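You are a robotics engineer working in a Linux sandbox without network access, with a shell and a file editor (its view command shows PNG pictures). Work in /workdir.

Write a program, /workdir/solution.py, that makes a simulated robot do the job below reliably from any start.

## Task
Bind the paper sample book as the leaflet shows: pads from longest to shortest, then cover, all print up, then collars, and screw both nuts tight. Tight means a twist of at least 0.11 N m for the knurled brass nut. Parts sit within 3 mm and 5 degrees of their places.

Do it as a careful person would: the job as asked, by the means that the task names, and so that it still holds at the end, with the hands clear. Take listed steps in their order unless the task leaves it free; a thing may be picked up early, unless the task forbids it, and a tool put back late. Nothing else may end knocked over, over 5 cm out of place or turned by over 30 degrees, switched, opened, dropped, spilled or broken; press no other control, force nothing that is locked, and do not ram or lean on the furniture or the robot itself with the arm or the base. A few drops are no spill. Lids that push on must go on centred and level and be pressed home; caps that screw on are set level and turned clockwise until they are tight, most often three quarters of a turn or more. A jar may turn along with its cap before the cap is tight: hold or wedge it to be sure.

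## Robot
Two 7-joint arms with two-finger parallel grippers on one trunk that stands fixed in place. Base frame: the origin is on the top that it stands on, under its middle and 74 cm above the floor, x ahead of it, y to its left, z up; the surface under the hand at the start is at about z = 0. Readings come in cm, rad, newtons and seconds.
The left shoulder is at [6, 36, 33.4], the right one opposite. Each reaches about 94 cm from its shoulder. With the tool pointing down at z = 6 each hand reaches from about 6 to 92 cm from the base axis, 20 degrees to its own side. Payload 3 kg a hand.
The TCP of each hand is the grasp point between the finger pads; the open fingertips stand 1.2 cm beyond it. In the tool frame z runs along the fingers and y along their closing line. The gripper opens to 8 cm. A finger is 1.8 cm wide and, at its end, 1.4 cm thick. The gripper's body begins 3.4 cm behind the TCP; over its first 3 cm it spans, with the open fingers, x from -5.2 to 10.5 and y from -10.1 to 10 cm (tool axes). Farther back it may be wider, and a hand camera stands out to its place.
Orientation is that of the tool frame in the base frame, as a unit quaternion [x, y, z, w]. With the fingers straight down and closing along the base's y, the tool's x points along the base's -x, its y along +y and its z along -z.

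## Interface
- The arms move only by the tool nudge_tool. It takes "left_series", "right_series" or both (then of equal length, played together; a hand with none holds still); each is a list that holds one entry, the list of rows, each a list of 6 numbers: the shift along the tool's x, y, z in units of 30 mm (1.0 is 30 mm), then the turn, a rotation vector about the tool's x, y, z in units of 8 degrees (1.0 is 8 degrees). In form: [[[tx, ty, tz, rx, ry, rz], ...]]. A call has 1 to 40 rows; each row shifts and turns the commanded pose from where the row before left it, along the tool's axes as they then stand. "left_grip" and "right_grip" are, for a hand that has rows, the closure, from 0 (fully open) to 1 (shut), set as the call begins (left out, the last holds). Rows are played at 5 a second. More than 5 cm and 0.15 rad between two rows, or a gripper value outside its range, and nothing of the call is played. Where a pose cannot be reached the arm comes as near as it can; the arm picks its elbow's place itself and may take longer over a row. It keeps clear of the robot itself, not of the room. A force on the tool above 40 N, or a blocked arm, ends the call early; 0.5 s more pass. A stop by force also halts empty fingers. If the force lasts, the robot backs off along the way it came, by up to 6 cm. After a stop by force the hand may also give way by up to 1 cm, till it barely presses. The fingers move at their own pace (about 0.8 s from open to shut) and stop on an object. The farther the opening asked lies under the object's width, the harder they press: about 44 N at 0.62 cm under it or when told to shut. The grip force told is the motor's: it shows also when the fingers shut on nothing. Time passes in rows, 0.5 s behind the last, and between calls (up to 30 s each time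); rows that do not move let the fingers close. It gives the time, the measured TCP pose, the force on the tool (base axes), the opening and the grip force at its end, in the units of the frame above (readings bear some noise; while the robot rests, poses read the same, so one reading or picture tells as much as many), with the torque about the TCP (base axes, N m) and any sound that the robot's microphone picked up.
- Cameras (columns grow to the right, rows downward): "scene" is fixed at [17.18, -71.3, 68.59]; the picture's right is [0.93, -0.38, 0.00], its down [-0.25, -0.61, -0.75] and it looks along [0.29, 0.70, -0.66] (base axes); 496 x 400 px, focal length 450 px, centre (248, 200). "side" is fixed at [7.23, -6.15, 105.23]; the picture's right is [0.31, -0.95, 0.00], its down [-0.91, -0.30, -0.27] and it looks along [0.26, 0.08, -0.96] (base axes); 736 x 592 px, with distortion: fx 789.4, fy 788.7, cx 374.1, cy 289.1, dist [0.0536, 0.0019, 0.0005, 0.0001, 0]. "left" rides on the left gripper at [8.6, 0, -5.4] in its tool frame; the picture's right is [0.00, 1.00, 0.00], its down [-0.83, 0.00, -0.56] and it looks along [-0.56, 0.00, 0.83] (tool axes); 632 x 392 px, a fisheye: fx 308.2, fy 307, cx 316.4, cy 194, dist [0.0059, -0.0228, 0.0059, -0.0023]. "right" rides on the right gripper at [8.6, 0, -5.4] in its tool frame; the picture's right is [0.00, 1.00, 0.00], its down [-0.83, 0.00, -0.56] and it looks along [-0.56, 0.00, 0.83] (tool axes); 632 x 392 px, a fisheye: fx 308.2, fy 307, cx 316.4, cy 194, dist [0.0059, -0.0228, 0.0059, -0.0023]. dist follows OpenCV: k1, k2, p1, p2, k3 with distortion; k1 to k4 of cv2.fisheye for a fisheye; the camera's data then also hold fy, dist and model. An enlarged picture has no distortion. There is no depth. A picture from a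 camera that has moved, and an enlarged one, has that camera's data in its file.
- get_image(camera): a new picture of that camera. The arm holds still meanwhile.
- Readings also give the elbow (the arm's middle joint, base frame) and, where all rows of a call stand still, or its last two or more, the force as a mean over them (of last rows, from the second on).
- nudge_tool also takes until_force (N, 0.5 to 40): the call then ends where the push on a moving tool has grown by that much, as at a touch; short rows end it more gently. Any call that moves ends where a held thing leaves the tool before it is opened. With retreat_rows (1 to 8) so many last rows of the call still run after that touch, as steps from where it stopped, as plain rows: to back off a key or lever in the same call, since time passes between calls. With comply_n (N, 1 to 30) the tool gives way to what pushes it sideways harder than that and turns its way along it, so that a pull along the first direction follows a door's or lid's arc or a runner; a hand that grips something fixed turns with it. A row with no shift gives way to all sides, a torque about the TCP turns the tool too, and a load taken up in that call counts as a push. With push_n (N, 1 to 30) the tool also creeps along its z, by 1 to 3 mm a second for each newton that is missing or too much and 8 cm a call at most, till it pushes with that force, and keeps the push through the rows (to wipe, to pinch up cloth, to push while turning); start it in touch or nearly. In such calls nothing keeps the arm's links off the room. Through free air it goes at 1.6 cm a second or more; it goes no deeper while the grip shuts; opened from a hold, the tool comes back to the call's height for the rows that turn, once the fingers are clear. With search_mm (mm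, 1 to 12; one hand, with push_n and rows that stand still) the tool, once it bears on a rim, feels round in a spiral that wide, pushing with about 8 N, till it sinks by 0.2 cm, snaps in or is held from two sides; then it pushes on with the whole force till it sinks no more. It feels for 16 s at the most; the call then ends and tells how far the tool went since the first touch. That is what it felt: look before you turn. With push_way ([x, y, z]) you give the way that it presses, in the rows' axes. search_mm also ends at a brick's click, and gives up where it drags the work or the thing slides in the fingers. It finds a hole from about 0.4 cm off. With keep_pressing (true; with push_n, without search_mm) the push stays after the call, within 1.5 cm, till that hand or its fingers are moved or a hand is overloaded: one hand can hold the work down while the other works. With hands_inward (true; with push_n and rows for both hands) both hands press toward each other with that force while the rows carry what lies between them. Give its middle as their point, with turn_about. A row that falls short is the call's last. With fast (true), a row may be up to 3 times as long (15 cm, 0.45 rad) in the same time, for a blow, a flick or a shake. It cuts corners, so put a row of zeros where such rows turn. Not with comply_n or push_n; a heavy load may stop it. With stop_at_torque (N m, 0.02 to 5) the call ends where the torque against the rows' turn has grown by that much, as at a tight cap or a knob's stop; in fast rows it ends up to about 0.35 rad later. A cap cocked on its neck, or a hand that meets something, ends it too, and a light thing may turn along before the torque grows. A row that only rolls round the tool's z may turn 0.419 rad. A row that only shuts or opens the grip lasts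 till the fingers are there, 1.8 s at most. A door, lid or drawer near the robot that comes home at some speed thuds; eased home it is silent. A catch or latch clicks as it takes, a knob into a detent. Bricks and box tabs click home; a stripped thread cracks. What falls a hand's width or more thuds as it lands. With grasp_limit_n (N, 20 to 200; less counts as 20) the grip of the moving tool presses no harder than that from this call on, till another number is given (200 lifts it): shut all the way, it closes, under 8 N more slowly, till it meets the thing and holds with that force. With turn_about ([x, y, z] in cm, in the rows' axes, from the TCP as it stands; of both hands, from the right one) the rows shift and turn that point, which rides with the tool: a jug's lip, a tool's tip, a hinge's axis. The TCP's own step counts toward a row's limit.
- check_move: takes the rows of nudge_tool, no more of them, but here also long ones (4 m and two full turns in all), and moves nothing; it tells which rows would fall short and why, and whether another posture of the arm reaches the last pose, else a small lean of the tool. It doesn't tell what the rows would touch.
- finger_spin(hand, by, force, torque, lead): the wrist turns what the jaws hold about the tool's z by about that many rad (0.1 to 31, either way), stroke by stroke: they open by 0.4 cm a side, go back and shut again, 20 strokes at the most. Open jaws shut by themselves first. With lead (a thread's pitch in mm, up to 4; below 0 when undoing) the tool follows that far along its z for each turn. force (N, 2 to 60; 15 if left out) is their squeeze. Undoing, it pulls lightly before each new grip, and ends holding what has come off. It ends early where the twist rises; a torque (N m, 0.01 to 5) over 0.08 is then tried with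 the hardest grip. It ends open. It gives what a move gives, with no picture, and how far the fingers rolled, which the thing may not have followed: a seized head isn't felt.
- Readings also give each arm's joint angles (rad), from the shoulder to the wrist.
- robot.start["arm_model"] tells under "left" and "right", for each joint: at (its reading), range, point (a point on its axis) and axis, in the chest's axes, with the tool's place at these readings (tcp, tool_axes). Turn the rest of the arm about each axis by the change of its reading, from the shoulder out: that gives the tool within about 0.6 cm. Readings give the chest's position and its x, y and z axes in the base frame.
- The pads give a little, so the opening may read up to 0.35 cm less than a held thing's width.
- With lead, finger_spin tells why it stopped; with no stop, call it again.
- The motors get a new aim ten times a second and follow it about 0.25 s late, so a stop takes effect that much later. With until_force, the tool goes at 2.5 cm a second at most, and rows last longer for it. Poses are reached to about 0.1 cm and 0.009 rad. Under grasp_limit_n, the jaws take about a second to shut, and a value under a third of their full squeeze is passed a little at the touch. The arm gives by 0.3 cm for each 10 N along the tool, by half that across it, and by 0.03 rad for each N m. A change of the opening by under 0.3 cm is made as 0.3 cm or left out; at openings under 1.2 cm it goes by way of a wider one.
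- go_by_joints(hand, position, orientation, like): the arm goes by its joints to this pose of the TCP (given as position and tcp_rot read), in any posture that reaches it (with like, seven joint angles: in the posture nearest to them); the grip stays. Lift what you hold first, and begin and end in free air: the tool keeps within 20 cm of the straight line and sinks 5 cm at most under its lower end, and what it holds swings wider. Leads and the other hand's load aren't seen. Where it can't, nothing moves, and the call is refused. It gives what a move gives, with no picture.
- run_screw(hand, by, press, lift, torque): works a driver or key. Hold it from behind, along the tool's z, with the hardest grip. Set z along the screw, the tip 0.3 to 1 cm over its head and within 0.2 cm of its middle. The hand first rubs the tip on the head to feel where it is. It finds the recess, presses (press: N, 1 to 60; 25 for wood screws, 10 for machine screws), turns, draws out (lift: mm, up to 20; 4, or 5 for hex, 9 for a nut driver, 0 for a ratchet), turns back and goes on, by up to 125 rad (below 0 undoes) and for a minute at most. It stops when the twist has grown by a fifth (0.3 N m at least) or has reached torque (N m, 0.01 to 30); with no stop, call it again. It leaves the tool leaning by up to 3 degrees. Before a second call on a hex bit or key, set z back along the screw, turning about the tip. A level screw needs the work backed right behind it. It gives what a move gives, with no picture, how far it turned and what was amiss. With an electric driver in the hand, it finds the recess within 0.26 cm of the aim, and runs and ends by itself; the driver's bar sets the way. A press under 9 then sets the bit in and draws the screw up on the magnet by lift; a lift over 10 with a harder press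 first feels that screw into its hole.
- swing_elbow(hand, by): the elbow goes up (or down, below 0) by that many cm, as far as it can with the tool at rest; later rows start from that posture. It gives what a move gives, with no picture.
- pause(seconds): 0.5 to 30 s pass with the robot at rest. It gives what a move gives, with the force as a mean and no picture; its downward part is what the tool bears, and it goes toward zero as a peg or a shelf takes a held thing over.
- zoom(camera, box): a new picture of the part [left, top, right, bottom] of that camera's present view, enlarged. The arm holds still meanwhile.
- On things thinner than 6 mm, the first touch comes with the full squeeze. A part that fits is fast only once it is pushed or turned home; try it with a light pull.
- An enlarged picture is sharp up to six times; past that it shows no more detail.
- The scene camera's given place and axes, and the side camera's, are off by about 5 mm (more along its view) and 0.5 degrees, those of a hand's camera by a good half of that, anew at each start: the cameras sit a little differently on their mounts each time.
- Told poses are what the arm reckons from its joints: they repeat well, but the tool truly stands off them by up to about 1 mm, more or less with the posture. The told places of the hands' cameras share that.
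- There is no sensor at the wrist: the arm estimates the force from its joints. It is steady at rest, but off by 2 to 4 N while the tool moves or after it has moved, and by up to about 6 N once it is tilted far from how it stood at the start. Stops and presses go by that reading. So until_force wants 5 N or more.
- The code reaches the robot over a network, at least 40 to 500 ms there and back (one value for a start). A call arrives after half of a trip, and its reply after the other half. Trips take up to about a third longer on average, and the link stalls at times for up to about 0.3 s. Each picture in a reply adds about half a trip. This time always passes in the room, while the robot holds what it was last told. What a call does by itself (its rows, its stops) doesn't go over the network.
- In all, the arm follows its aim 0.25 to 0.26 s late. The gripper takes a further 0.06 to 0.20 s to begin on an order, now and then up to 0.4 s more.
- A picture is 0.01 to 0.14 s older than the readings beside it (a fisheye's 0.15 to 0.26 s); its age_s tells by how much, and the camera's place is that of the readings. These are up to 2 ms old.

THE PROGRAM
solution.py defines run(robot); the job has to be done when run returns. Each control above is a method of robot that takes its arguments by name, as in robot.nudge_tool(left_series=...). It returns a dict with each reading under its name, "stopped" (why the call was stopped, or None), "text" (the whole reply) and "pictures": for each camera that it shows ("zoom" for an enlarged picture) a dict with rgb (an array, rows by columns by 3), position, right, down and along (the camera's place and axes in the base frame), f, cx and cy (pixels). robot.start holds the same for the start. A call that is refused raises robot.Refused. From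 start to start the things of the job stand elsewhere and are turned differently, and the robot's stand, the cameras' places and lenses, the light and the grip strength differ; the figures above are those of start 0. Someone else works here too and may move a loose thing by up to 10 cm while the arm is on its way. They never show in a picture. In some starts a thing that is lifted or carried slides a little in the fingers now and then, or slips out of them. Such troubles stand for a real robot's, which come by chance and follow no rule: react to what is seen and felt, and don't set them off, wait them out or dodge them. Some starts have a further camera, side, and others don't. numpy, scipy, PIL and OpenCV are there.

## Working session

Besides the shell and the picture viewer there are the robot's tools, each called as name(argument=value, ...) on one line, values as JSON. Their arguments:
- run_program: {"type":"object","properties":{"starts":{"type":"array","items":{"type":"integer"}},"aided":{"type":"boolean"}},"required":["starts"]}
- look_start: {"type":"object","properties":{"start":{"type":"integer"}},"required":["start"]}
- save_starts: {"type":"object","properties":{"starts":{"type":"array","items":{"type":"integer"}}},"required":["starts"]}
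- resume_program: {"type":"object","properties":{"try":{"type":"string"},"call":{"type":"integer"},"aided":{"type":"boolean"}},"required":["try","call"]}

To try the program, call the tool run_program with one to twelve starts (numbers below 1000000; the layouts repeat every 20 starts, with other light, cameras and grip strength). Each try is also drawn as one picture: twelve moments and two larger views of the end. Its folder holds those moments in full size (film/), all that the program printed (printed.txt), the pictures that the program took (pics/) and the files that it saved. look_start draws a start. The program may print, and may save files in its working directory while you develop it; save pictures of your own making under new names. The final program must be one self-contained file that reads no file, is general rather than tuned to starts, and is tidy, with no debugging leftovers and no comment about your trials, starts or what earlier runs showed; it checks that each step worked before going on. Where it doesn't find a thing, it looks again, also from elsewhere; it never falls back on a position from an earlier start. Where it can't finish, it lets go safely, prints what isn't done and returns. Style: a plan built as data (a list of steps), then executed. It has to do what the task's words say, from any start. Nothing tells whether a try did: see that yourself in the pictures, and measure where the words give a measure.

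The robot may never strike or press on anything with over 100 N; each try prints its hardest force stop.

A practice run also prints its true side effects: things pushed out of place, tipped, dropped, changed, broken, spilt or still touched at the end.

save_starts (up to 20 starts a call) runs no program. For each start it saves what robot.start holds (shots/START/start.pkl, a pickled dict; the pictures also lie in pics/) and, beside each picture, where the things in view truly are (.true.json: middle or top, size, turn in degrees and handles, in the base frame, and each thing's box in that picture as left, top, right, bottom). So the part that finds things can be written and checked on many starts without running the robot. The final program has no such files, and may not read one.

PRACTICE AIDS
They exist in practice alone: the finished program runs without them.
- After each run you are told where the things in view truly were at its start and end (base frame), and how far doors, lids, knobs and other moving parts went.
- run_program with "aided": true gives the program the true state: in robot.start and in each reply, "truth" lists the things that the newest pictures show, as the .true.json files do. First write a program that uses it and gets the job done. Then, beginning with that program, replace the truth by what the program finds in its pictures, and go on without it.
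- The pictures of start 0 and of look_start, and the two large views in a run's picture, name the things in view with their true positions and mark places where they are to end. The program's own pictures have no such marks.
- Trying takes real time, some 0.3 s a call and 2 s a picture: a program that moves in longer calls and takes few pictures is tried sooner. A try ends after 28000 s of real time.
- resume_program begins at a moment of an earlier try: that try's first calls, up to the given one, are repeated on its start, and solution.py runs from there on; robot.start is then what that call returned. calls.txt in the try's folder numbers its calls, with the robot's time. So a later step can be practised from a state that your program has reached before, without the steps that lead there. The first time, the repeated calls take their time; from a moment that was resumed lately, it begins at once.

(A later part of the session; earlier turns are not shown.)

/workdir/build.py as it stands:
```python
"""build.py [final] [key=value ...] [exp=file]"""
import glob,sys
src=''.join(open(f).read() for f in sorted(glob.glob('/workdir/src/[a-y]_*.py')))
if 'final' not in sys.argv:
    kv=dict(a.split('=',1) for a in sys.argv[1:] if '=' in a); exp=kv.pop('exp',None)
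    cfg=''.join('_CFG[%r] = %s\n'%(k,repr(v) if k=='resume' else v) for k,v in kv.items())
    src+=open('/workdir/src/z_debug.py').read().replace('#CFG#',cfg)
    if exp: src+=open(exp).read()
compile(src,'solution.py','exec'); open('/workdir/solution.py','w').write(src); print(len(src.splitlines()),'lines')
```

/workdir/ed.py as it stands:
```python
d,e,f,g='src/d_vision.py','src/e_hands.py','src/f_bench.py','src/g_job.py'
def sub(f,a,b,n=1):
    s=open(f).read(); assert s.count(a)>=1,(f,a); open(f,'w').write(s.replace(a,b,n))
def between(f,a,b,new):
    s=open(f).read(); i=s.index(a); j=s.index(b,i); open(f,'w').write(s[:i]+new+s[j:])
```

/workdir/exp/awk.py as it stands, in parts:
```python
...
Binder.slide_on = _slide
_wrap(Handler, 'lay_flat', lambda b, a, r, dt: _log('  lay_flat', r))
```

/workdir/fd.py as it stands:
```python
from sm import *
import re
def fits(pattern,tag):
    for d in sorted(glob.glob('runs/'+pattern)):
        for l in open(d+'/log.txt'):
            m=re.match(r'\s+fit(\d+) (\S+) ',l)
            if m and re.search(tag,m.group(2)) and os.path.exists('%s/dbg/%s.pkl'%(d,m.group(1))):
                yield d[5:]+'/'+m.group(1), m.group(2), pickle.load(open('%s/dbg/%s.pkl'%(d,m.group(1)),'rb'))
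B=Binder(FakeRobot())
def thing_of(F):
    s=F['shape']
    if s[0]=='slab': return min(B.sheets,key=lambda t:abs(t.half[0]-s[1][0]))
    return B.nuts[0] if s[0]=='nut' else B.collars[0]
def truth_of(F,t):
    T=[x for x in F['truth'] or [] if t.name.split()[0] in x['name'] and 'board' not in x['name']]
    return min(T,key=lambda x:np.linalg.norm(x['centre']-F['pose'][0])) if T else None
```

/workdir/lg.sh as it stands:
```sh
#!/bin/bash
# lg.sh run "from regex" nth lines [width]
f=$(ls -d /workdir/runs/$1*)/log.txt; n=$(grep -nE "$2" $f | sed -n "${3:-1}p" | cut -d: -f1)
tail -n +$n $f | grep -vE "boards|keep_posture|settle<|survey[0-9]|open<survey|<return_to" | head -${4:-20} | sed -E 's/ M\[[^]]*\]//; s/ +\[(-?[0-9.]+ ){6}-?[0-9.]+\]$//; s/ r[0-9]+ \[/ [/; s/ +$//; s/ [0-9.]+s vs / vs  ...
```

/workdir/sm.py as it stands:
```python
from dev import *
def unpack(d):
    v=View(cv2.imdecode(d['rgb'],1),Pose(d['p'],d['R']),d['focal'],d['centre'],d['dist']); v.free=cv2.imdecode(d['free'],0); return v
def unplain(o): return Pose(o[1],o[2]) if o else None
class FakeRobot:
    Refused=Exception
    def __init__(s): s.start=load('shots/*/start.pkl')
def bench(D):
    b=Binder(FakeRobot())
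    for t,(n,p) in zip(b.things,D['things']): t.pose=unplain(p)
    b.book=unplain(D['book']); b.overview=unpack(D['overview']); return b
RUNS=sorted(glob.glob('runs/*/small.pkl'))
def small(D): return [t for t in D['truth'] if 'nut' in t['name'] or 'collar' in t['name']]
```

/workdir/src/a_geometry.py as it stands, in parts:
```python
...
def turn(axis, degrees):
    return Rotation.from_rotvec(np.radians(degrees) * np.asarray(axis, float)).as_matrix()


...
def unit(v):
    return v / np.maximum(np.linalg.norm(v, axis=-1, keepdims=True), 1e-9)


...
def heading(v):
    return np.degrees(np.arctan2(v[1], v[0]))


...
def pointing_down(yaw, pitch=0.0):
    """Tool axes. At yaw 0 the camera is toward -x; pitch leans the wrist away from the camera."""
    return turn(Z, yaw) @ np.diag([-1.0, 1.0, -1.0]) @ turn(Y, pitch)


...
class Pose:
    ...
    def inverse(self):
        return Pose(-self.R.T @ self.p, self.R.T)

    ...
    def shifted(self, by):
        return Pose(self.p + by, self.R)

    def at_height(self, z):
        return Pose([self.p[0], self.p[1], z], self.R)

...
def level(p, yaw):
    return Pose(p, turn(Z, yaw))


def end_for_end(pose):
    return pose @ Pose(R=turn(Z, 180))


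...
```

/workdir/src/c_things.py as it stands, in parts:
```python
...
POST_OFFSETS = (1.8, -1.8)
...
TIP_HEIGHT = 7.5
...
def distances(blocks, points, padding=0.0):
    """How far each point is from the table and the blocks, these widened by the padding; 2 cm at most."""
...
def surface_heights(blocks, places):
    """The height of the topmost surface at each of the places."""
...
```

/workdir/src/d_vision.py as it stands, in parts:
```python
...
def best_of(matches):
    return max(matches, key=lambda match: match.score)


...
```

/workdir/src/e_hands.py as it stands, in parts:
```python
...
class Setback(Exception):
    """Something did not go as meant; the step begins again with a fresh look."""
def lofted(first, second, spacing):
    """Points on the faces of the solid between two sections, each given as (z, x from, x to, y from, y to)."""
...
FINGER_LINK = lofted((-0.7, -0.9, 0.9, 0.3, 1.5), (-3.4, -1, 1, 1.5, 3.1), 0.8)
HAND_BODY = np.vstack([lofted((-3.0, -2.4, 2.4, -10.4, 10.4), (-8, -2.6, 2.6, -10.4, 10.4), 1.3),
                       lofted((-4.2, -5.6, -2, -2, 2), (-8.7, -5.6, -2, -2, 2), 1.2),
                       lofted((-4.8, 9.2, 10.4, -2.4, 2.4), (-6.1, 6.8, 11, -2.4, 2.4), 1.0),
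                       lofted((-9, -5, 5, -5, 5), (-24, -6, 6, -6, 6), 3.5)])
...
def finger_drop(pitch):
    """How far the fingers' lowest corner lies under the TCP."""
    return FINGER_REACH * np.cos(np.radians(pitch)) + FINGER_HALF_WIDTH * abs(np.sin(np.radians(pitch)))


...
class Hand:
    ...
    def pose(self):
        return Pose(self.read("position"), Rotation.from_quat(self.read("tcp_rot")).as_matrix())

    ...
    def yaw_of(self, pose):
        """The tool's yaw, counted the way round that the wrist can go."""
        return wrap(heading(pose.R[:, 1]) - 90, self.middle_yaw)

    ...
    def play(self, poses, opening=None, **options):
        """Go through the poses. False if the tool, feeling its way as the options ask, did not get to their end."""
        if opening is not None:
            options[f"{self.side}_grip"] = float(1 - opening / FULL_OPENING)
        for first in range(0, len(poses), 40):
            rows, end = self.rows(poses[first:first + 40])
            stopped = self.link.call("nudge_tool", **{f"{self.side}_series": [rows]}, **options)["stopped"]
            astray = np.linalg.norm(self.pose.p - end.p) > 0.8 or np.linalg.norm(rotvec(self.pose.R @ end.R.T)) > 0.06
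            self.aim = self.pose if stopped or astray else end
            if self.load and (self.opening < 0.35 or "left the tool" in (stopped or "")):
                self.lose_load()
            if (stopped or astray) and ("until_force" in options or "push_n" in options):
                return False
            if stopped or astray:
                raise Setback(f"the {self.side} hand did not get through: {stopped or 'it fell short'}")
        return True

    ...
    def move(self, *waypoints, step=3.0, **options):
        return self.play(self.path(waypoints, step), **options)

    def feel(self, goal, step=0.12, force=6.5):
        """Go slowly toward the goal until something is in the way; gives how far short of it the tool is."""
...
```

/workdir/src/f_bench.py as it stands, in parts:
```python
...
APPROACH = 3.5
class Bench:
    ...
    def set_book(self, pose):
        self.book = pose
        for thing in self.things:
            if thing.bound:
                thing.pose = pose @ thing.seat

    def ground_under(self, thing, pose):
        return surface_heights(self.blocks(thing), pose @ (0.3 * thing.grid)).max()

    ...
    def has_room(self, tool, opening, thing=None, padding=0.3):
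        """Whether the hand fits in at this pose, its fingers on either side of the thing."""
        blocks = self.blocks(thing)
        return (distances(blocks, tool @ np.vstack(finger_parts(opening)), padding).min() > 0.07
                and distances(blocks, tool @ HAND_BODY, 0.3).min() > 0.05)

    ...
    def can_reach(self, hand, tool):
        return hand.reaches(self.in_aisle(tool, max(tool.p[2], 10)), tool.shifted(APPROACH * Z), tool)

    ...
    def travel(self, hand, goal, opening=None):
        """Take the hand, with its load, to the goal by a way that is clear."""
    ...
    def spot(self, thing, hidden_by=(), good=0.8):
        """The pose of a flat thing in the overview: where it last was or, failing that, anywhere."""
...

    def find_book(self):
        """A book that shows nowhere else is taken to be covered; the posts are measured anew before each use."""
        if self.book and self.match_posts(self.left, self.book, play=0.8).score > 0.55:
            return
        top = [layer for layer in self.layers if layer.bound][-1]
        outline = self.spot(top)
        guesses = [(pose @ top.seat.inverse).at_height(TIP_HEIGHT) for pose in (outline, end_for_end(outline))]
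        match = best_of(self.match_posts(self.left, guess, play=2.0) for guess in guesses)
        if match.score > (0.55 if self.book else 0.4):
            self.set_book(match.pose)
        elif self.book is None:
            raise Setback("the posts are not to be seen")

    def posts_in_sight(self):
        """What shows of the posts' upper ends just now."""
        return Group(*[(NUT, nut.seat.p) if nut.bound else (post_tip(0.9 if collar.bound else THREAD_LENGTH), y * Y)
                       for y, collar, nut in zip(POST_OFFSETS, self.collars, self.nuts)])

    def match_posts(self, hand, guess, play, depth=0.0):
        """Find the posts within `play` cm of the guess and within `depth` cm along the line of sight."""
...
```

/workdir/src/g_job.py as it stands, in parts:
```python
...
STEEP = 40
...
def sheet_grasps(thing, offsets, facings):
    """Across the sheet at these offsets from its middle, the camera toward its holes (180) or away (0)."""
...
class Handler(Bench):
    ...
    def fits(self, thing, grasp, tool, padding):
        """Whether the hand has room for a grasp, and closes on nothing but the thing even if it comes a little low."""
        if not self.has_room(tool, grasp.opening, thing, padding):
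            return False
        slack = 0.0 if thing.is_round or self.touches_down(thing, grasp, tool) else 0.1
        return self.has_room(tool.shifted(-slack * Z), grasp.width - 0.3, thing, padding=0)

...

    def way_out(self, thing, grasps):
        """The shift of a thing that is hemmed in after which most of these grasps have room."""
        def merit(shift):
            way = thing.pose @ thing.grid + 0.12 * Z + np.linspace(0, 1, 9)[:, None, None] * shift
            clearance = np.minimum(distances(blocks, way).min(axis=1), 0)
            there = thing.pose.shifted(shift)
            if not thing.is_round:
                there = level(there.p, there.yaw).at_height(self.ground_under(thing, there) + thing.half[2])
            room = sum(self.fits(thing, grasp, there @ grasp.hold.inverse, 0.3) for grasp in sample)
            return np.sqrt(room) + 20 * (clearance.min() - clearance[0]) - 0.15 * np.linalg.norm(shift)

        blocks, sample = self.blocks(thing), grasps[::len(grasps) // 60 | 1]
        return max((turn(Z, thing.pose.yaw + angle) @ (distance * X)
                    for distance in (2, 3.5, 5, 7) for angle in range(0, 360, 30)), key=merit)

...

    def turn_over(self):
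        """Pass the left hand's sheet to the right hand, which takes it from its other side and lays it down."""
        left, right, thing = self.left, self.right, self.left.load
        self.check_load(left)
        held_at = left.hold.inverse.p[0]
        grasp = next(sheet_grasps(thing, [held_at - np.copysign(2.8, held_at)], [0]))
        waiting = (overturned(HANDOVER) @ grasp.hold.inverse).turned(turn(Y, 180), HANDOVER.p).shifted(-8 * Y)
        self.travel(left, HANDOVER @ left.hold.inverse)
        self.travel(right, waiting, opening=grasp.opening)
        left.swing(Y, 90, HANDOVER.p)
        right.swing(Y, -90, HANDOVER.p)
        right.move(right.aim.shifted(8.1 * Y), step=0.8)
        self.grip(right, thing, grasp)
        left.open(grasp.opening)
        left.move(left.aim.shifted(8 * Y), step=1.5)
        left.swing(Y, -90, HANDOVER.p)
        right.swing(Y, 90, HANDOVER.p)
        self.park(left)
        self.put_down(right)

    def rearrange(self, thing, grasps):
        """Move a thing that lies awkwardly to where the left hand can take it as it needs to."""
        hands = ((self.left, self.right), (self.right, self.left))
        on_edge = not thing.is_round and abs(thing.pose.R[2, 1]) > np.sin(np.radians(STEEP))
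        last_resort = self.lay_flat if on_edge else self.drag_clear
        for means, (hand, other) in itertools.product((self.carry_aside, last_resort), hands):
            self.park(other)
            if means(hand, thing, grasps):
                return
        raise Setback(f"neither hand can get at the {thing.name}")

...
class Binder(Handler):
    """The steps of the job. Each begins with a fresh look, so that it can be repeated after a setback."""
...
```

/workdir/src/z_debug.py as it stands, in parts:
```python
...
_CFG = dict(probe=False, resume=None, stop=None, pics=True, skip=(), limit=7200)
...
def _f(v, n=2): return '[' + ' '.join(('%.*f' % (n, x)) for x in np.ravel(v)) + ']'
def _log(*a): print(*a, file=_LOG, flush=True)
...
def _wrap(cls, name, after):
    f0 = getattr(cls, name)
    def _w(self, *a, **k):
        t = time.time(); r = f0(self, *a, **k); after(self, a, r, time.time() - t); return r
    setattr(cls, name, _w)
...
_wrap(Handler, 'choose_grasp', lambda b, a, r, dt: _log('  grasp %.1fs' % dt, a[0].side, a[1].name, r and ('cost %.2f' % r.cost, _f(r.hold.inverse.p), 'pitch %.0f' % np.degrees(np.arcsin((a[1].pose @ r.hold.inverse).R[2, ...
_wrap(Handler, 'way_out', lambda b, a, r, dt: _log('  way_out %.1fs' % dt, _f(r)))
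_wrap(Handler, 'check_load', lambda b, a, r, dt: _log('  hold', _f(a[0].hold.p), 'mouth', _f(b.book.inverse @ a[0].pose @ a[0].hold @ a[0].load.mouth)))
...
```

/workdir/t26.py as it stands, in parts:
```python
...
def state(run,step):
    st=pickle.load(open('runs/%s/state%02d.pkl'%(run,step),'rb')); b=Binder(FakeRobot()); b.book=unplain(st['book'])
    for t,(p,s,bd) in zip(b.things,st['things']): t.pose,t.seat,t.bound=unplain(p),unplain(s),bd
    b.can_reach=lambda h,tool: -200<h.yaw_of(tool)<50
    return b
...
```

```bash
cd /workdir; ./lg.sh 041_start81 "TESTDROP red" 1 400 190 | grep -E "TESTDROP|SETBACK|sheet<|holes|grasp|way_out|lay_flat|refined|chk-no.*(turn_over|lay)|turn_over|STOP|put_down|drag" | cut -c1-180 | head -70
```

```text
!! TESTDROP red pad side [33.28 0.88 8.72]
#373 l open<add_sheet<action t715.4 [33.27 0.20 9.40] y-91 p50 o7.03/0 F[-3 -2 1]
!! SETBACK the red pad slipped out of the fingers
fit104 match_sheet<match_sheet<find_sheet s0.50 [33.11 1.26 2.96] y95.3 T44.3 vs red pa [-0.39 0.36 0.36] y-91 T50
fit105 sheet<find_sheet<add_sheet<action s0.50 [33.11 1.26 2.96] y95.3 T44.3 vs red pa [-0.39 0.36 0.36] y-91 T50
holes 0.26 print False alone 0.50
fit106 sheet<find_sheet<add_sheet<action s0.73 [33.50 0.92 2.81] y89.1 T49.7 vs red pa [-0.00 0.02 0.21] y-91 T50
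holes 0.78 print True alone 0.88
fit107 refine<find_sheet<add_sheet s0.73 [33.50 0.92 2.81] y89.1 T49.7 vs red pa [0.00 0.02 0.21] y-91 T50
refined red pad 0.73 [33.50 0.92 2.81] y89.1 T49.7
grasp 1.7s left red pad None
grasp 6.7s left red pad None
grasp 6.6s right red pad None
#392 l travel<lay_flat<rearrange t764.5 [32.14 -4.48 8.50] y-91 p-0 o3.58/0 F[-1 2 -0]
#393 l feel<lay_flat<rearrange t771.3 [32.22 -4.47 5.09] y-91 p-0 o3.58/0 F[0 1 1]
#394 l lay_flat<rearrange<add_sheet t773.9 [35.13 -4.47 5.08] y-91 p-0 o3.58/0 F[-2 0 -1]
#395 l close<lay_flat<rearrange t775.8 [35.12 -4.48 5.07] y-91 p-0 o0.00/21 F[-2 0 -1]
#396 l lay_flat<rearrange<add_sheet t778.4 [39.61 -4.63 6.02] y-91 p-0 o0.00/21 F[-1 1 0]
#397 l feel<lay_flat<rearrange t781.0 [39.62 -4.62 5.05] y-91 p-0 o0.00/22 F[-0 1 1]
#398 l open<lay_flat<rearrange t782.5 [39.62 -4.63 5.06] y-91 p-0 o3.60/0 F[-0 1 1]
#399 l lay_flat<rearrange<add_sheet t786.9 [36.62 -4.56 8.53] y-91 p-0 o3.60/0 F[0 0 -2]
lay_flat True
fit110 match_sheet<match_sheet<find_sheet s0.40 [36.96 1.26 0.67] y91.9 T2.7 vs red pa [1.26 -0.04 0.07] y-88 T0
fit111 sheet<find_sheet<add_sheet<action s0.41 [36.97 1.26 0.65] y-88.3 T2.6 vs red pa [1.27 -0.04 0.05] y-88 T0
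holes 0.12 print True alone 0.41
fit112 match_sheet<match_sheet<find_sheet s0.57 [35.86 1.26 0.61] y91.8 T0.2 vs red pa [0.16 -0.04 0.01] y-88 T0
fit113 sheet<find_sheet<add_sheet<action s0.57 [35.86 1.27 0.61] y91.8 T0.2 vs red pa [0.16 -0.03 0.01] y-88 T0
holes 0.71 print True alone 0.68
fit114 refine<find_sheet<add_sheet s0.57 [35.86 1.27 0.61] y91.8 T0.2 vs red pa [0.16 -0.03 0.01] y-88 T0
refined red pad 0.56 [35.86 1.26 0.60] y91.9 T0.0
grasp 1.4s left red pad None
grasp 8.2s left red pad None
grasp 6.7s right red pad None
way_out 7.6s [-0.07 2.00 0.00]
#417 l travel<drag<drag_clear t846.3 [35.87 1.23 5.73] y-0 p0 o0.29/0 F[0 1 1]
#418 l feel<drag<drag_clear t854.0 [35.89 1.25 2.13] y-0 p-0 o0.29/0 F[-0 -1 1] STOP stopped in row 34 (left hand): the force on the tool changed by as much as was asked; the
#419 l feel<drag<drag_clear t855.5 [35.89 1.24 2.13] y-0 p-0 o0.29/0 F[0 -1 1] STOP stopped in row 3 (left hand): the force on the tool changed by as much as was asked; the c
#420 l drag<drag_clear<rearrange t857.8 [35.83 2.86 2.14] y-0 p-0 o0.13/0 F[-1 -10 7]
#421 l drag<drag_clear<rearrange t859.7 [35.75 3.20 5.25] y-0 p0 o0.29/0 F[0 1 -1]
fit117 match_sheet<match_sheet<find_sheet s0.42 [35.67 1.28 2.56] y90.5 T1.5 vs red pa [-0.03 -0.42 1.96] y-88 T0
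fit118 sheet<find_sheet<add_sheet<action s0.45 [35.67 1.28 2.56] y-89.8 T1.3 vs red pa [-0.03 -0.42 1.96] y-88 T0
holes 0.44 print True alone 0.45
fit119 match_sheet<match_sheet<find_sheet s0.40 [35.83 1.70 0.61] y-87.8 T2.4 vs red pa [0.13 -0.00 0.01] y-88 T0
fit120 sheet<find_sheet<add_sheet<action s0.47 [35.86 1.70 0.64] y92.0 T0.6 vs red pa [0.16 0.00 0.04] y-88 T0
holes 0.45 print True alone 0.63
fit121 refine<find_sheet<add_sheet s0.47 [35.86 1.70 0.64] y92.0 T0.6 vs red pa [0.16 0.00 0.04] y-88 T0
refined red pad 0.47 [35.87 1.71 0.60] y91.9 T0.0
grasp 1.7s left red pad None
grasp 8.4s left red pad None
grasp 6.8s right red pad None
way_out 7.4s [-0.07 2.00 0.00]
#439 l travel<drag<drag_clear t917.4 [36.14 1.84 5.34] y0 p-0 o0.29/0 F[0 2 -0]
#440 l feel<drag<drag_clear t924.4 [36.15 1.81 2.15] y0 p-0 o0.29/0 F[0 2 1] STOP stopped in row 30 (left hand): the force on the tool changed by as much as was asked; the
#441 l feel<drag<drag_clear t925.9 [36.14 1.83 2.15] y0 p-0 o0.29/0 F[0 1 1] STOP stopped in row 3 (left hand): the force on the tool changed by as much as was asked; the c
#442 l drag<drag_clear<rearrange t928.1 [36.16 3.56 2.13] y0 p-0 o0.29/0 F[-2 -9 9]
#443 l drag<drag_clear<rearrange t930.0 [36.09 3.90 5.30] y0 p0 o0.29/0 F[1 1 -2]
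fit124 match_sheet<match_sheet<find_sheet s0.46 [37.03 2.03 0.65] y92.6 T3.6 vs red pa [1.23 -0.07 0.05] y-87 T0
fit125 sheet<find_sheet<add_sheet<action s0.47 [37.03 2.03 0.65] y-87.4 T3.6 vs red pa [1.23 -0.07 0.05] y-87 T0
holes 0.19 print True alone 0.47
fit126 match_sheet<match_sheet<find_sheet s0.45 [35.96 2.05 0.59] y-87.4 T0.2 vs red pa [0.16 -0.05 -0.01] y-87 T0
fit127 sheet<find_sheet<add_sheet<action s0.53 [35.95 2.04 0.61] y92.8 T0.1 vs red pa [0.15 -0.06 0.01] y-87 T0
holes 0.57 print True alone 0.68
fit128 refine<find_sheet<add_sheet s0.53 [35.95 2.04 0.61] y92.8 T0.1 vs red pa [0.15 -0.06 0.01] y-87 T0
refined red pad 0.53 [35.95 2.04 0.60] y92.7 T0.0
grasp 2.8s left red pad None
grasp 11.2s left red pad None
grasp 16.8s right red pad None
way_out 13.1s [-0.10 2.00 0.00]
#461 l travel<drag<drag_clear t988.9 [36.19 1.93 5.74] y0 p0 o0.30/0 F[-0 1 1]
#462 l feel<drag<drag_clear t996.3 [36.21 1.91 2.15] y0 p0 o0.30/0 F[0 0 0] STOP stopped in row 32 (left hand): the force on the tool changed by as much as was asked; the
```

```bash
cd /workdir && ./lg.sh 041_start89 "TESTDROP green" 1 120 190 | grep -vE "chk-no" | cut -c1-180 | head -50
```

```text
!! TESTDROP green pad side [34.20 -1.85 8.73]
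#181 l open<add_sheet<action t327.3 [34.20 -1.32 9.31] y-90 p10 o7.02/0 F[-1 1 -1]
!! SETBACK the green pad slipped out of the fingers
#183 l rise<clear_hands t329.7 [34.18 -1.33 13.95] y-90 p10 o7.02/0 F[0 0 -1]
fit049 match_posts<find_book<survey s0.76 [29.56 10.80 7.44] y89.8 T0.0 0.1s
fit051 sheet<find_sheet<add_sheet<action s0.83 [34.29 -1.86 1.44] y89.7 T19.7 vs green [-0.01 -0.06 -0.06] y-90 T19
holes 0.90 print True alone 0.83
#192 l travel<stand_over<find_sheet t346.2 [38.35 -1.87 16.28] y-0 p0 o1.54/0 F[1 2 0]
fit052 sheet<find_sheet<add_sheet<action s0.72 [34.28 -1.86 1.44] y89.7 T19.7 vs green [-0.02 -0.06 -0.06] y-90 T19
holes 0.83 print True alone 0.63
fit053 refine<find_sheet<add_sheet s0.72 [34.28 -1.86 1.44] y89.7 T19.7 vs green [-0.02 -0.06 -0.06] y-90 T19
refined green pad 0.72 [34.28 -1.86 1.44] y89.7 T19.7
grasp 1.2s left green pad None
grasp 9.1s left green pad None
grasp 8.1s right green pad None
way_out 9.4s [-0.02 -5.00 0.00]
#200 l travel<drag<drag_clear t381.2 [34.32 -1.96 6.71] y-0 p-0 o0.40/0 F[0 1 -1]
#201 l feel<drag<drag_clear t388.5 [34.36 -2.03 3.30] y-0 p-0 o0.40/0 F[0 0 -0] STOP stopped in row 33 (left hand): the force on the tool changed by as much as was asked; the
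#202 l feel<drag<drag_clear t390.2 [34.38 -2.01 3.29] y-0 p-0 o0.42/0 F[1 1 -1] STOP stopped in row 4 (left hand): the force on the tool changed by as much as was asked; the c
#203 l drag<drag_clear<rearrange t394.5 [34.55 -6.95 3.13] y-0 p-0 o0.43/1 F[2 5 6]
#204 l drag<drag_clear<rearrange t396.4 [34.37 -7.01 6.27] y-0 p-0 o0.40/0 F[0 0 -2]
fit054 match_posts<find_book<survey s0.76 [29.53 10.82 7.44] y89.8 T0.0 0.1s
fit056 sheet<find_sheet<add_sheet<action s0.81 [34.35 -6.65 1.28] y88.1 T17.6 vs green [0.05 -0.05 -0.12] y-92 T17
holes 0.91 print True alone 0.81
#214 l travel<stand_over<find_sheet t408.8 [38.39 -6.75 16.22] y-2 p-0 o1.50/0 F[1 1 -1]
fit057 sheet<find_sheet<add_sheet<action s0.72 [34.32 -6.65 1.34] y88.3 T17.8 vs green [0.02 -0.05 -0.06] y-92 T17
holes 0.87 print True alone 0.64
fit058 refine<find_sheet<add_sheet s0.72 [34.32 -6.65 1.34] y88.3 T17.8 vs green [0.02 -0.05 -0.06] y-92 T17
refined green pad 0.72 [34.32 -6.65 1.34] y88.3 T17.8
grasp 1.4s left green pad None
grasp 7.2s left green pad None
grasp 7.6s right green pad None
way_out 6.7s [0.06 2.00 0.00]
#222 l travel<drag<drag_clear t444.0 [34.22 -6.63 6.36] y0 p0 o0.35/0 F[1 1 -1]
#223 l feel<drag<drag_clear t450.9 [34.27 -6.74 3.23] y0 p0 o0.35/0 F[1 0 1] STOP stopped in row 30 (left hand): the force on the tool changed by as much as was asked; the
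#224 l feel<drag<drag_clear t452.4 [34.27 -6.70 3.22] y0 p0 o0.35/0 F[0 1 2] STOP stopped in row 4 (left hand): the force on the tool changed by as much as was asked; the c
#225 l drag<drag_clear<rearrange t454.8 [34.48 -4.88 3.15] y-0 p-0 o0.34/0 F[0 -3 8]
#226 l drag<drag_clear<rearrange t456.6 [34.37 -4.67 6.33] y0 p0 o0.35/0 F[2 0 -0]
fit059 match_posts<find_book<survey s0.77 [29.62 10.79 7.44] y89.8 T0.0 0.2s
fit061 sheet<find_sheet<add_sheet<action s0.80 [34.42 -5.16 1.35] y87.7 T17.6 vs green [0.12 -0.06 -0.05] y-92 T17
holes 0.92 print True alone 0.80
#236 l travel<stand_over<find_sheet t469.4 [38.45 -5.27 16.27] y-2 p-0 o1.46/0 F[-1 2 -0]
fit062 sheet<find_sheet<add_sheet<action s0.65 [34.35 -5.17 1.45] y88.0 T17.9 vs green [0.05 -0.07 0.05] y-92 T17
holes 0.85 print True alone 0.65
fit063 refine<find_sheet<add_sheet s0.65 [34.35 -5.17 1.45] y88.0 T17.9 vs green [0.05 -0.07 0.05] y-92 T17
refined green pad 0.65 [34.35 -5.17 1.45] y88.0 T17.9
grasp 1.2s left green pad None
grasp 7.9s left green pad None
grasp 7.5s right green pad None
way_out 8.0s [-0.07 -2.00 0.00]
```

```bash
cd /workdir && ./lg.sh 041_start81 "cannot be taken" 1 900 200 | grep -E "SETBACK|grasp .*cost|way_out|refined|STOP.*(force on the tool above|block)|fell|put_down|hold" | cut -c1-150 | head -40; grep -B4 "fell short" runs/041_start81/log.txt | head -12 | cut -c1-220; grep -c turn_over runs/041*/log.txt
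```

```text
!! SETBACK the red pad cannot be taken the right way round
refined red pad 0.48 [35.99 5.08 0.60] y95.7 T0.0
way_out 7.3s [-0.50 4.98 0.00]
refined red pad 0.49 [35.50 9.87 0.60] y96.4 T0.0
grasp 9.6s left red pad ('cost 3.24', '[5.46 0.00 1.36]', 'pitch 10', '[0.17 0.00 -0.98]', 7.0)
refined red pad 0.75 [35.45 10.05 0.60] y96.6 T0.0
!! SETBACK the fingers landed on something beside the red pad
refined red pad 0.52 [35.49 9.83 0.60] y96.4 T0.0
grasp 12.2s left red pad ('cost 3.24', '[5.46 0.00 1.36]', 'pitch 10', '[0.17 0.00 -0.98]', 7.0)
refined red pad 0.72 [35.44 10.07 0.60] y96.5 T0.0
!! SETBACK the left hand did not get through: it fell short
!! SETBACK the left hand did not get through: it fell short
refined red pad 0.50 [35.38 9.84 0.60] y96.3 T0.0
grasp 11.6s left red pad ('cost 3.24', '[5.46 0.00 1.36]', 'pitch 10', '[0.17 0.00 -0.98]', 7.0)
refined red pad 0.69 [35.44 10.06 0.60] y96.4 T0.0
!! SETBACK the left hand did not get through: it fell short
!! SETBACK the left hand did not get through: it fell short
refined red pad 0.53 [35.26 9.85 0.94] y94.7 T4.7
way_out 5.8s [1.99 0.16 0.00]
refined red pad 0.66 [37.21 9.93 0.60] y96.4 T0.0
grasp 11.4s left red pad ('cost 4.41', '[5.75 0.00 1.50]', 'pitch 30', '[0.50 0.00 -0.87]', 6.3)
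refined red pad 0.82 [37.17 9.96 0.53] y96.5 T5.1
way_out 6.5s [-0.80 -1.83 0.00]
refined red pad 0.57 [36.47 8.11 0.60] y96.1 T0.0
way_out 6.6s [-1.18 1.62 0.00]
refined red pad 0.57 [35.32 9.57 0.72] y95.0 T4.2
way_out 6.9s [1.99 0.17 0.00]
refined red pad 0.66 [37.10 9.61 0.78] y92.5 T5.9
way_out 5.9s [-1.07 1.69 0.00]
refined red pad 0.48 [36.12 11.27 0.60] y92.7 T0.0
grasp 9.9s left red pad ('cost 3.65', '[5.61 0.00 1.45]', 'pitch 20', '[0.34 0.00 -0.94]', 7.0)
refined red pad 0.83 [36.10 11.35 0.60] y92.5 T0.0
hold [4.70 -0.07 3.37] mouth [4.47 -6.56 -3.79]
#742 l travel<put_down<carry_aside t1756.9 [32.12 34.67 6.95] y90 p20 o5.50/27 F[3 0 -1]
#743 l put_down<carry_aside<rearrange t1758.3 [32.08 34.66 4.62] y90 p20 o5.50/27 F[2 0 2]
#744 l feel<put_down<carry_aside t1761.2 [32.17 34.63 3.48] y90 p20 o5.50/27 F[2 1 1]
#745 l open<put_down<carry_aside t1762.7 [32.14 34.66 3.49] y90 p20 o6.91/0 F[2 1 1]
#746 l put_down<carry_aside<rearrange t1764.6 [32.04 34.64 6.96] y90 p20 o6.91/0 F[2 -1 -1]
!! SETBACK the red pad cannot be taken the right way round
  fit167 refine<last_look<pick_up s0.76 [35.45 9.96 0.39] y96.7 T1.6 0.1s vs red paper pa [0.05 0.06 -0.21] y-84 T0
  refined red pad 0.72 [35.44 10.07 0.60] y96.5 T0.0
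  boards [('[37.09 -28.10]', np.float64(0.3)), ('[36.39 29.03]', np.float64(0.7)), ('[44.14 1.99]', np.float64(90.0))]
  #574 l settle<take<pick_up t1314.6 r1533 [34.89 15.38 4.50] y96 p11 o7.05/1 F[-2 0 28] M[-0.58 1.31 -0.01]    
!! SETBACK the left hand did not get through: it fell short
  #576 l rise<clear_hands t1318.3 r1538 [34.50 15.33 12.99] y96 p10 o6.99/0 F[1 1 -2] M[-0.21 0.16 -0.14]    
!! SETBACK the left hand did not get through: it fell short
--
  fit175 refine<last_look<pick_up s0.75 [35.45 9.94 0.39] y96.6 T1.8 0.3s vs red paper pa [0.05 0.04 -0.21] y-84 T0
  refined red pad 0.69 [35.44 10.06 0.60] y96.4 T0.0
  boards [('[37.04 -28.03]', np.float64(0.4)), ('[36.37 29.11]', np.float64(0.6)), ('[44.18 2.04]', np.float64(89.9))]
  #595 l settle<take<pick_up t1359.8 r1584 [34.95 15.39 4.49] y96 p10 o7.03/2 F[-4 1 33] M[-0.51 1.22 -0.14]    
runs/041_start81/log.txt:0
runs/041_start89/log.txt:0
```

```bash
cd /workdir && grep -B14 "^  #574" runs/041_start81/log.txt | grep -E "survey|match_posts|#57" | cut -c1-200; grep -E "survey1[56][0-9]" runs/041_start81/log.txt | tail -2 | cut -c1-200; python3 - <<'EOF'
from fd import *
tool=Pose((34.89,15.38,4.5),pointing_down(96,11))
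for book in (level((29.2,12.6,7.5),94),):
    for y in POST_OFFSETS: print(np.round(tool.inverse@(book@(0,y,0)),2))
print(len(HAND_BODY))
EOF
```

```text
  #571 l travel<pick_up<carry_aside t1311.9 r1529 [34.80 15.28 5.52] y96 p10 o6.99/0 F[1 1 -1] M[-0.14 0.24 -0.02]    [0.05 0.23 0.66 2.85 0.75 -0.03 1.62]
  #574 l settle<take<pick_up t1314.6 r1533 [34.89 15.38 4.50] y96 p11 o7.05/1 F[-2 0 28] M[-0.58 1.31 -0.01]    
  survey161 11.4s m[30.0 3.9]96 p[37.1 -28.1]0 p[36.4 29.0]1 c[44.1 2.0]90 l[60.4 0.6]-89 book [29.38 11.82 7.50] 92.4
  survey169 10.1s m[30.0 3.9]95 p[37.0 -28.0]0 p[36.4 29.1]1 c[44.2 2.0]90 l[60.4 0.7]-89 book [29.38 11.82 7.50] 92.4
[ 2.64  7.75 -2.54]
[ 2.76  4.15 -2.52]
382
```

```bash
cd /workdir && cp -r src src_bak041 && python3 - <<'EOF'
from ed import *
between(g,'    def way_out(','    def turn_over(','''    def ways_out(self, thing, grasps):
        """Shifts for a thing that is hemmed in; first those that leave it unpropped, with room for most grasps."""
        def merit(shift):
            way = thing.pose @ thing.grid + 0.12 * Z + np.linspace(0, 1, 9)[:, None, None] * shift
            clearance = np.minimum(distances(blocks, way, padding=-0.25).min(axis=1), 0)
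            there, propped = thing.pose.shifted(shift), 0.0
            if not thing.is_round:
                there = level(there.p, there.yaw).at_height(self.ground_under(thing, there) + thing.half[2])
                propped = np.ptp(surface_heights(blocks, there @ (0.95 * thing.grid)))
            room = sum(self.fits(thing, grasp, there @ grasp.hold.inverse, 0.3) for grasp in sample)
            return np.sqrt(room) - propped + 20 * (clearance.min() - clearance[0]) - 0.05 * np.linalg.norm(shift)

        blocks, sample = self.blocks(thing), grasps[::len(grasps) // 100 | 1]
        if thing.is_round:
            shifts = itertools.product((2, 3.5, 5, 7), range(0, 360, 30))
        else:
            shifts = itertools.product((1, 2, 3, 4.5, 6, 8, 10, 13), thing.pose.yaw + np.arange(0, 360, 90))
        return sorted((distance * turn(Z, angle) @ X for distance, angle in shifts), key=merit, reverse=True)

    def pushing_poses(self, thing, shift):
        """Where the shut fingers can stand behind a thing, as low as they can follow it through the shift."""
        way, points = unit(shift), thing.pose @ thing.grid
        points = points[np.abs((points - thing.pose.p) @ np.cross(way, Z)) < 0.7]
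        rear = points[points @ way < (points @ way).min() + 0.3]
        for pitch, (swing, gap) in itertools.product((0, 25, -15), ((0, 1.6), (180, 1.6), (90, 2.2), (-90, 2.2))):
            behind = Pose(rear.mean(axis=0) - gap * way, pointing_down(heading(way) + swing, pitch))
            for dip in np.arange(1.6, 0.15, -0.07):
                start = behind.at_height(rear[:, 2].max() - dip + finger_drop(pitch))
                stroke = [start.shifted(t * (shift + 0.7 * way)) for t in np.linspace(0, 1, 8)]
                if all(self.has_room(tool, 0.3, thing, padding=0.1) for tool in stroke):
                    if self.has_room(start.shifted(APPROACH * Z), 0.3):
                        yield start, stroke[-1]
                    break

    def push_clear(self, hand, thing, grasps):
        """Slide a thing to where there is more room; False if this hand cannot get behind it."""
        for shift in self.ways_out(thing, grasps):
            for start, end in self.pushing_poses(thing, shift):
                if self.can_reach(hand, start) and self.can_reach(hand, end):
                    self.travel(hand, start.shifted(APPROACH * Z), opening=0.3)
                    short = hand.feel(start)
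                    if short > 0.4:
                        raise Setback(f"the fingers cannot get down behind the {thing.name}")
                    short = hand.feel(end.at_height(hand.aim.p[2] + 0.15 * bool(short)), step=0.3, force=12)
                    thing.pose = thing.pose.shifted(shift - short * unit(shift))
                    hand.move(hand.aim.shifted(APPROACH * Z - 0.5 * unit(shift)), step=0.8)
                    return True
        return False

''')
sub(g,'''        on_edge = not thing.is_round and abs(thing.pose.R[2, 1]) > np.sin(np.radians(STEEP))
        last_resort = self.lay_flat if on_edge else self.drag_clear
        for means, (hand, other) in itertools.product((self.carry_aside, last_resort), hands):''','''        for means, (hand, other) in itertools.product((self.carry_aside, self.push_clear), hands):''')
sub(e,'''            if (stopped or astray) and ("until_force" in options or "push_n" in options):''','''            if (stopped or astray) and "until_force" in options:''')
sub(e,"lofted((-3.0, -2.4, 2.4, -10.4, 10.4), (-8, -2.6, 2.6, -10.4, 10.4), 1.3)","lofted((-2.7, -2.7, 2.7, -10.4, 10.4), (-8, -2.7, 2.7, -10.4, 10.4), 1.1)")
between(f,'    def find_book(self):','    def posts_in_sight(','''    def find_book(self):
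        """A book that shows nowhere else is taken to be covered; the posts are measured anew before each use."""
        match = self.match_posts(self.left, self.book, play=0.8) if self.book else None
        if match is None or match.score < 0.55:
            top = [layer for layer in self.layers if layer.bound][-1]
            outline = self.spot(top)
            guesses = [(pose @ top.seat.inverse).at_height(TIP_HEIGHT) for pose in (outline, end_for_end(outline))]
            match = best_of(self.match_posts(self.left, guess, play=2.0) for guess in guesses)
        if self.book is None and match.score < 0.4:
            raise Setback("the posts are not to be seen")
        if self.book is None or match.score > 0.55 and np.linalg.norm(match.pose.p - self.book.p) > 0.35:
            self.set_book(match.pose)

''')
sub('src/z_debug.py',"_wrap(Handler, 'way_out', lambda b, a, r, dt: _log('  way_out %.1fs' % dt, _f(r)))","_wrap(Handler, 'ways_out', lambda b, a, r, dt: _log('  ways_out %.1fs' % dt, [_f(s[:2], 1) for s in r[:5]]))")
sub('exp/awk.py',"_wrap(Handler, 'lay_flat', lambda b, a, r, dt: _log('  lay_flat', r))\n","")
EOF
cat > exp/flip.py <<'EOF'

# practice only: lay some sheets down print down, to exercise turn_over
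_D = dict(done=set())
_slide0 = Binder.slide_on
def _slide(self):
    thing = self.left.load
    if thing in [self.sheets[i] for i in _CFG.get('where', (0, 3, 8))] and thing.name not in _D['done']:
        _D['done'].add(thing.name); _log('!! TESTFLIP', thing.name)
        self.turn_over(); raise Setback('flipped for practice')
    return _slide0(self)
Binder.slide_on = _slide
EOF
python3 build.py; cat t26.py | head -20
cat > t60.py <<'EOF'
from t26 import *
def case(run,k,i,pose):
    b=state(run,k); t=b.sheets[i]; t.pose=pose; reach=t.half[0]-1
    G=list(sheet_grasps(t,np.linspace(-reach,reach,int(reach)*2+1),[180,0]))
    t0=time.time(); W=b.ways_out(t,G); print(t.name,np.round(pose.p,1),'T%.0f'%pose.tilt,'%.1fs'%(time.time()-t0),[tuple(map(float,np.round(w[:2],1))) for w in W[:6]])
    for w in W:
        P=list(b.pushing_poses(t,w))
        if P: print('   push',np.round(w,1),[(np.round(s.p,2).tolist(),round(b.left.yaw_of(s))) for s,e in P[:3]],'%.1fs'%(time.time()-t0)); break
case('041_start81',6,5,level((35.86,1.26,0.6),91.9))
case('041_start81',6,5,Pose((33.5,0.92,2.81),turn(Z,89)@turn(X,49.7)))
case('041_start89',3,2,Pose((34.28,-1.86,1.44),turn(Z,89.7)@turn(X,19.7)))
case('041_start89',3,2,level((35.6,-1.86,0.6),89.7))
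EOF
python3 t60.py
```

```text
2049 lines
from fd import *
def state(run,step):
    st=pickle.load(open('runs/%s/state%02d.pkl'%(run,step),'rb')); b=Binder(FakeRobot()); b.book=unplain(st['book'])
    for t,(p,s,bd) in zip(b.things,st['things']): t.pose,t.seat,t.bound=unplain(p),unplain(s),bd
    b.can_reach=lambda h,tool: -200<h.yaw_of(tool)<50
    return b
if __name__=='__main__':
  for run,step,part in (('033_start42',11,1),('033_start43',10,0),('033_start54',11,1),('033_start57',10,0),('033_start50',13,3),('033_start52',13,3),('033_start59',13,3),('033_start58',4,1),('033_start58',4,0)):
    b=state(run,step); P=(b.collars+b.nuts)[part]
    if run[-2:] in '42 43 54 57 50':
        F=[F for n,tag,F in fits(run,'refine<examine')][-1]; P.pose=Pose(*F['pose'])
    if step<10:
        for t in b.sheets: t.bound=True
        b.set_book(b.book)
    t0=time.time(); G=list(shifting_grasps(P)); t1=time.time(); g=b.choose_grasp(b.left,P,G,b.resting_places)
    print(run,P.name,P.pose.p,'axis',P.pose.R[:,2],'board',b.cover_board.pose.p[:2],len(G),'%.1f %.1fs'%(t1-t0,time.time()-t1))
    if g:
        tool=P.pose@g.hold.inverse; d=next(b.resting_places(P,g.hold))
        print('    cost %.2f'%g.cost,g.hold.p,'w%.2f o%.2f'%(g.width,g.opening),'yaw %.0f pitch %.0f'%(b.left.yaw_of(tool),np.degrees(np.arcsin(tool.R[2,0]))),'-> ',d.p,'yaw %.0f'%b.left.yaw_of(d),righting_pitch(P,g.hold.R),'lean %.0f'%P.lean((d@g.hold).R))
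red pad [35.9  1.3  0.6] T0 4.4s [(-0.3, 10.0), (-0.3, 8.0), (1.0, 0.0), (-0.0, 1.0), (-0.1, 2.0), (-0.1, 3.0)]
   push [-0.3 10.   0. ] [([36.12, -6.64, 1.7], 92), ([36.12, -6.64, 1.7], -88), ([36.14, -7.24, 1.7], -178)] 4.8s
red pad [33.5  0.9  2.8] T50 4.0s [(6.0, -0.1), (-0.2, -10.0), (2.0, -0.0), (-0.1, -8.0), (0.2, 10.0), (3.0, -0.1)]
   push [ 6.  -0.1  0. ] [([29.86, 0.98, 4.99], -1), ([29.86, 0.98, 4.99], -181), ([29.26, 0.99, 4.99], 89)] 4.3s
green pad [34.3 -1.9  1.4] T20 4.2s [(1.0, -0.0), (0.1, 13.0), (-0.0, -4.5), (-0.0, -3.0), (-0.0, -1.0), (0.1, 10.0)]
   push [ 1. -0.  0.] [([30.04, -2.19, 3.26], 0), ([30.04, -2.19, 3.26], -180), ([29.44, -2.18, 3.26], 90)] 4.4s
green pad [35.6 -1.9  0.6] T0 4.1s [(0.1, 13.0), (0.1, 10.0), (0.0, 1.0), (0.0, 2.0), (0.0, 3.0), (0.0, 4.5)]
   push [ 0.1 13.   0. ] [([35.9, -11.86, 1.7], 90), ([35.9, -11.86, 1.7], -90), ([35.89, -12.46, 1.7], -180)] 4.5s
```

```bash
cd /workdir && python3 build.py exp=exp/flip.py stop=10 limit=1500 'where=(0,3,8)'
```

```text
2063 lines
```

run_program(starts=[91], aided=true)

```text
start 91: the program ran to its end; ended at 172 s after 246 calls; force stops 0; side effects: pad purple is still touched; picture: runs/042_start91/film.png
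truly, at the start (base frame, cm): back board with posts middle [29.5, -3.0, 3.9], turned -90.0 degrees; purple paper pad middle [32.2, 25.5, 1.9], turned -90.0 degrees; blue paper pad middle [40.8, -31.5, 1.9], turned -90.0 degrees; green paper pad middle [23.6, -31.5, 1.9], turned -90.0 degrees; yellow paper pad middle [49.4, 25.5, 1.9], turned -90.0 degrees; orange paper pad middle [49.4, -31.5, 1.9], turned -90.0 degrees; red paper pad middle [23.6, 25.5, 1.9], turned -90.0 degrees; pink paper pad middle [40.8, 25.5, 1.9], turned -90.0 degrees; white paper pad middle [32.2, -31.5, 1.9], turned -90.0 degrees; front cover middle [44.0, 5.5, 1.8], turned -90.0 degrees; steel collar middle [49.9, -16.9, 0.4], turned 30.0 degrees; steel collar middle [45.4, -8.5, 1.2], turned -55.0 degrees; knurled brass nut middle [49.6, 6.4, 0.7], turned -151.0 degrees; knurled brass nut middle [39.3, -6.1, 0.7], turned -85.0 degrees; sample book leaflet middle [62.6, -3.0, 13.3], turned -90.0 degrees; left pad board middle [36.5, 25.5, 0.8], turned -90.0 degrees
truly, at the end (base frame, cm): back board with posts middle [29.5, -3.0, 3.9], turned -90.0 degrees; purple paper pad middle [40.0, 0.1, 25.9], turned -75.0 degrees; blue paper pad middle [40.8, -31.5, 1.9], turned -90.0 degrees; green paper pad middle [23.6, -31.5, 1.9], turned -90.0 degrees; yellow paper pad middle [49.4, 25.5, 1.9], turned -90.0 degrees; orange paper pad middle [49.4, -31.5, 1.9], turned -90.0 degrees; red paper pad middle [23.6, 25.5, 1.9], turned -90.0 degrees; pink paper pad middle [40.8, 25.5, 1.9], turned -90.0 degrees; white paper pad middle [32.2, -31.5, 1.9], turned -90.0 degrees; front cover middle [44.0, 5.5, 1.8], turned -90.0 degrees; steel collar middle [49.9, -16.9, 0.4], turned 30.0 degrees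; steel collar middle [45.4, -8.5, 1.2], turned -55.0 degrees; knurled brass nut middle [49.6, 6.4, 0.7], turned -151.0 degrees; knurled brass nut middle [39.3, -6.1, 0.7], turned -85.0 degrees; cover board middle [44.0, -3.0, 0.8], turned -90.0 degrees; green work mat middle [29.5, -3.0, 0.2], turned -90.0 degrees
put on the purple pad: the right hand has no clear way
put on the purple pad: the right hand has no clear way
put on the purple pad: the right hand has no clear way
put on the purple pad: the right hand has no clear way
put on the purple pad: the right hand has no clear way
put on the purple pad: the right hand has no clear way
put on the purple pad: the right hand has no clear way
put on the purple pad: the right hand has no clear way
take the hands away: the right hand has no clear way
take the hands away: the right hand has no clear way
take the hands away: the right hand has no clear way
take the hands away: the right hand has no clear way
take the hands away: the right hand has no clear way
take the hands away: the right hand has no clear way
take the hands away: the right hand has no clear way
take the hands away: the right hand has no clear way
Not done: put on the purple pad; put on the blue pad; put on the green pad; put on the yellow pad; put on the orange pad; put on the red pad; put on the pink pad; put on the white pad; put on the cover; put on the first collar; put on the second collar; put on the first nut; put on the second nut; run the first nut down; run the second nut down; tighten the first nut; tighten the second nut; take the hands away
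```

```bash
cd /workdir && ./lg.sh 042_start91 "TESTFLIP" 1 36 200; ls runs/042_start91/film
```

```text
!! TESTFLIP purple pad
fit015 check_load<turn_over<add_sheet s0.90 [32.08 25.54 5.36] y89.9 T0.3 vs purple [-0.12 0.04 -0.04] y-90 T0
hold [-0.65 -0.01 0.61] mouth [28.30 -2.57 -2.47]
#73 l travel<turn_over<add_sheet t108.1 [40.04 0.80 25.64] y-90 p-69 o5.53/31 F[3 -1 -0]
#75 r travel<turn_over<add_sheet t113.0 [39.98 -8.47 23.56] y90 p-90 o6.99/0 F[-0 3 2]
#76 l swing<turn_over<add_sheet t116.6 [39.63 0.77 26.05] y-1 p0 o5.53/30 F[3 -0 -1]
#77 r swing<turn_over<add_sheet t120.2 [42.37 -8.47 26.00] y-124 p0 o6.99/0 F[-2 2 1]
#78 r turn_over<add_sheet<action t123.0 [42.44 -0.38 25.95] y-90 p0 o6.99/0 F[-3 2 1]
#79 r close<grip<turn_over t124.4 [42.42 -0.37 25.99] y-90 p0 o5.53/29 F[-2 2 3]
#80 l open<turn_over<add_sheet t125.4 [39.62 0.78 26.01] y-3 p0 o7.01/0 F[3 -0 0]
#81 l turn_over<add_sheet<action t127.4 [39.52 8.84 26.05] y-3 p0 o7.01/0 F[4 0 1]
#82 l swing<turn_over<add_sheet t131.0 [39.98 8.85 25.66] y-90 p-69 o7.01/0 F[3 -1 -0]
#83 r swing<turn_over<add_sheet t134.6 [40.02 -0.36 23.55] y90 p-90 o5.53/30 F[-1 2 3]
chk-no reaches<travel<put_down short: row 2 (row 2: joint 1, 6 at its end (1 is at the shoulder); short by 15.5 cm and
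chk-no reaches<travel<put_down short: row 3, 4 (row 3: joint 1, 6 at its end (1 is at the shoulder); short by 15.4 cm a
chk-no reaches<travel<put_down short: row 3, 4 (row 3: joint 1, 6 at its end (1 is at the shoulder); short by 14.8 cm a
chk-no reaches<travel<put_down short: row 3, 4 (row 3: joint 1, 6 at its end (1 is at the shoulder); short by 14.2 cm a
chk-no reaches<travel<put_down short: row 3, 4 (row 3: joint 1, 6 at its end (1 is at the shoulder); short by 14.3 cm a
chk-no reaches<travel<put_down short: row 3, 4 (row 3: joint 1 at its end (1 is at the shoulder); short by 13.9 cm and
chk-no reaches<travel<put_down short: row 3, 4 (row 3: joint 1 at its end (1 is at the shoulder); short by 13.7 cm and
chk-no reaches<travel<put_down short: row 3, 4 (row 3: joint 1, 6 at its end (1 is at the shoulder); short by 15.0 cm a
chk-no reaches<travel<put_down short: row 3, 4 (row 3: joint 1 at its end (1 is at the shoulder); short by 13.2 cm and
chk-no reaches<travel<put_down short: row 2, 3, 4 (row 2: joint 1, 7 at its end (1 is at the shoulder); short by 2.0 cm
!! SETBACK the right hand has no clear way
chk-no reaches<travel<put_down short: row 2 (row 2: joint 1, 6 at its end (1 is at the shoulder); short by 15.5 cm and
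chk-no reaches<travel<put_down short: row 3, 4 (row 3: joint 1, 6 at its end (1 is at the shoulder); short by 15.4 cm a
chk-no reaches<travel<put_down short: row 3, 4 (row 3: joint 1, 6 at its end (1 is at the shoulder); short by 14.8 cm a
chk-no reaches<travel<put_down short: row 3, 4 (row 3: joint 1, 6 at its end (1 is at the shoulder); short by 14.2 cm a
chk-no reaches<travel<put_down short: row 3, 4 (row 3: joint 1, 6 at its end (1 is at the shoulder); short by 14.3 cm a
chk-no reaches<travel<put_down short: row 3, 4 (row 3: joint 1 at its end (1 is at the shoulder); short by 13.9 cm and
chk-no reaches<travel<put_down short: row 3, 4 (row 3: joint 1 at its end (1 is at the shoulder); short by 13.7 cm and
chk-no reaches<travel<put_down short: row 3, 4 (row 3: joint 1, 6 at its end (1 is at the shoulder); short by 15.0 cm a
chk-no reaches<travel<put_down short: row 3, 4 (row 3: joint 1 at its end (1 is at the shoulder); short by 13.2 cm and
chk-no reaches<travel<put_down short: row 2, 3, 4 (row 2: joint 1, 7 at its end (1 is at the shoulder); short by 2.0 cm
!! SETBACK the right hand has no clear way
chk-no reaches<travel<put_down short: row 2 (row 2: joint 1, 6 at its end (1 is at the shoulder); short by 15.5 cm and
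00_0s.png
01_34s.png
02_48s.png
03_65s.png
04_85s.png
05_95s.png
06_100s.png
07_117s.png
08_131s.png
09_146s.png
10_162s.png
11_172s.png
```

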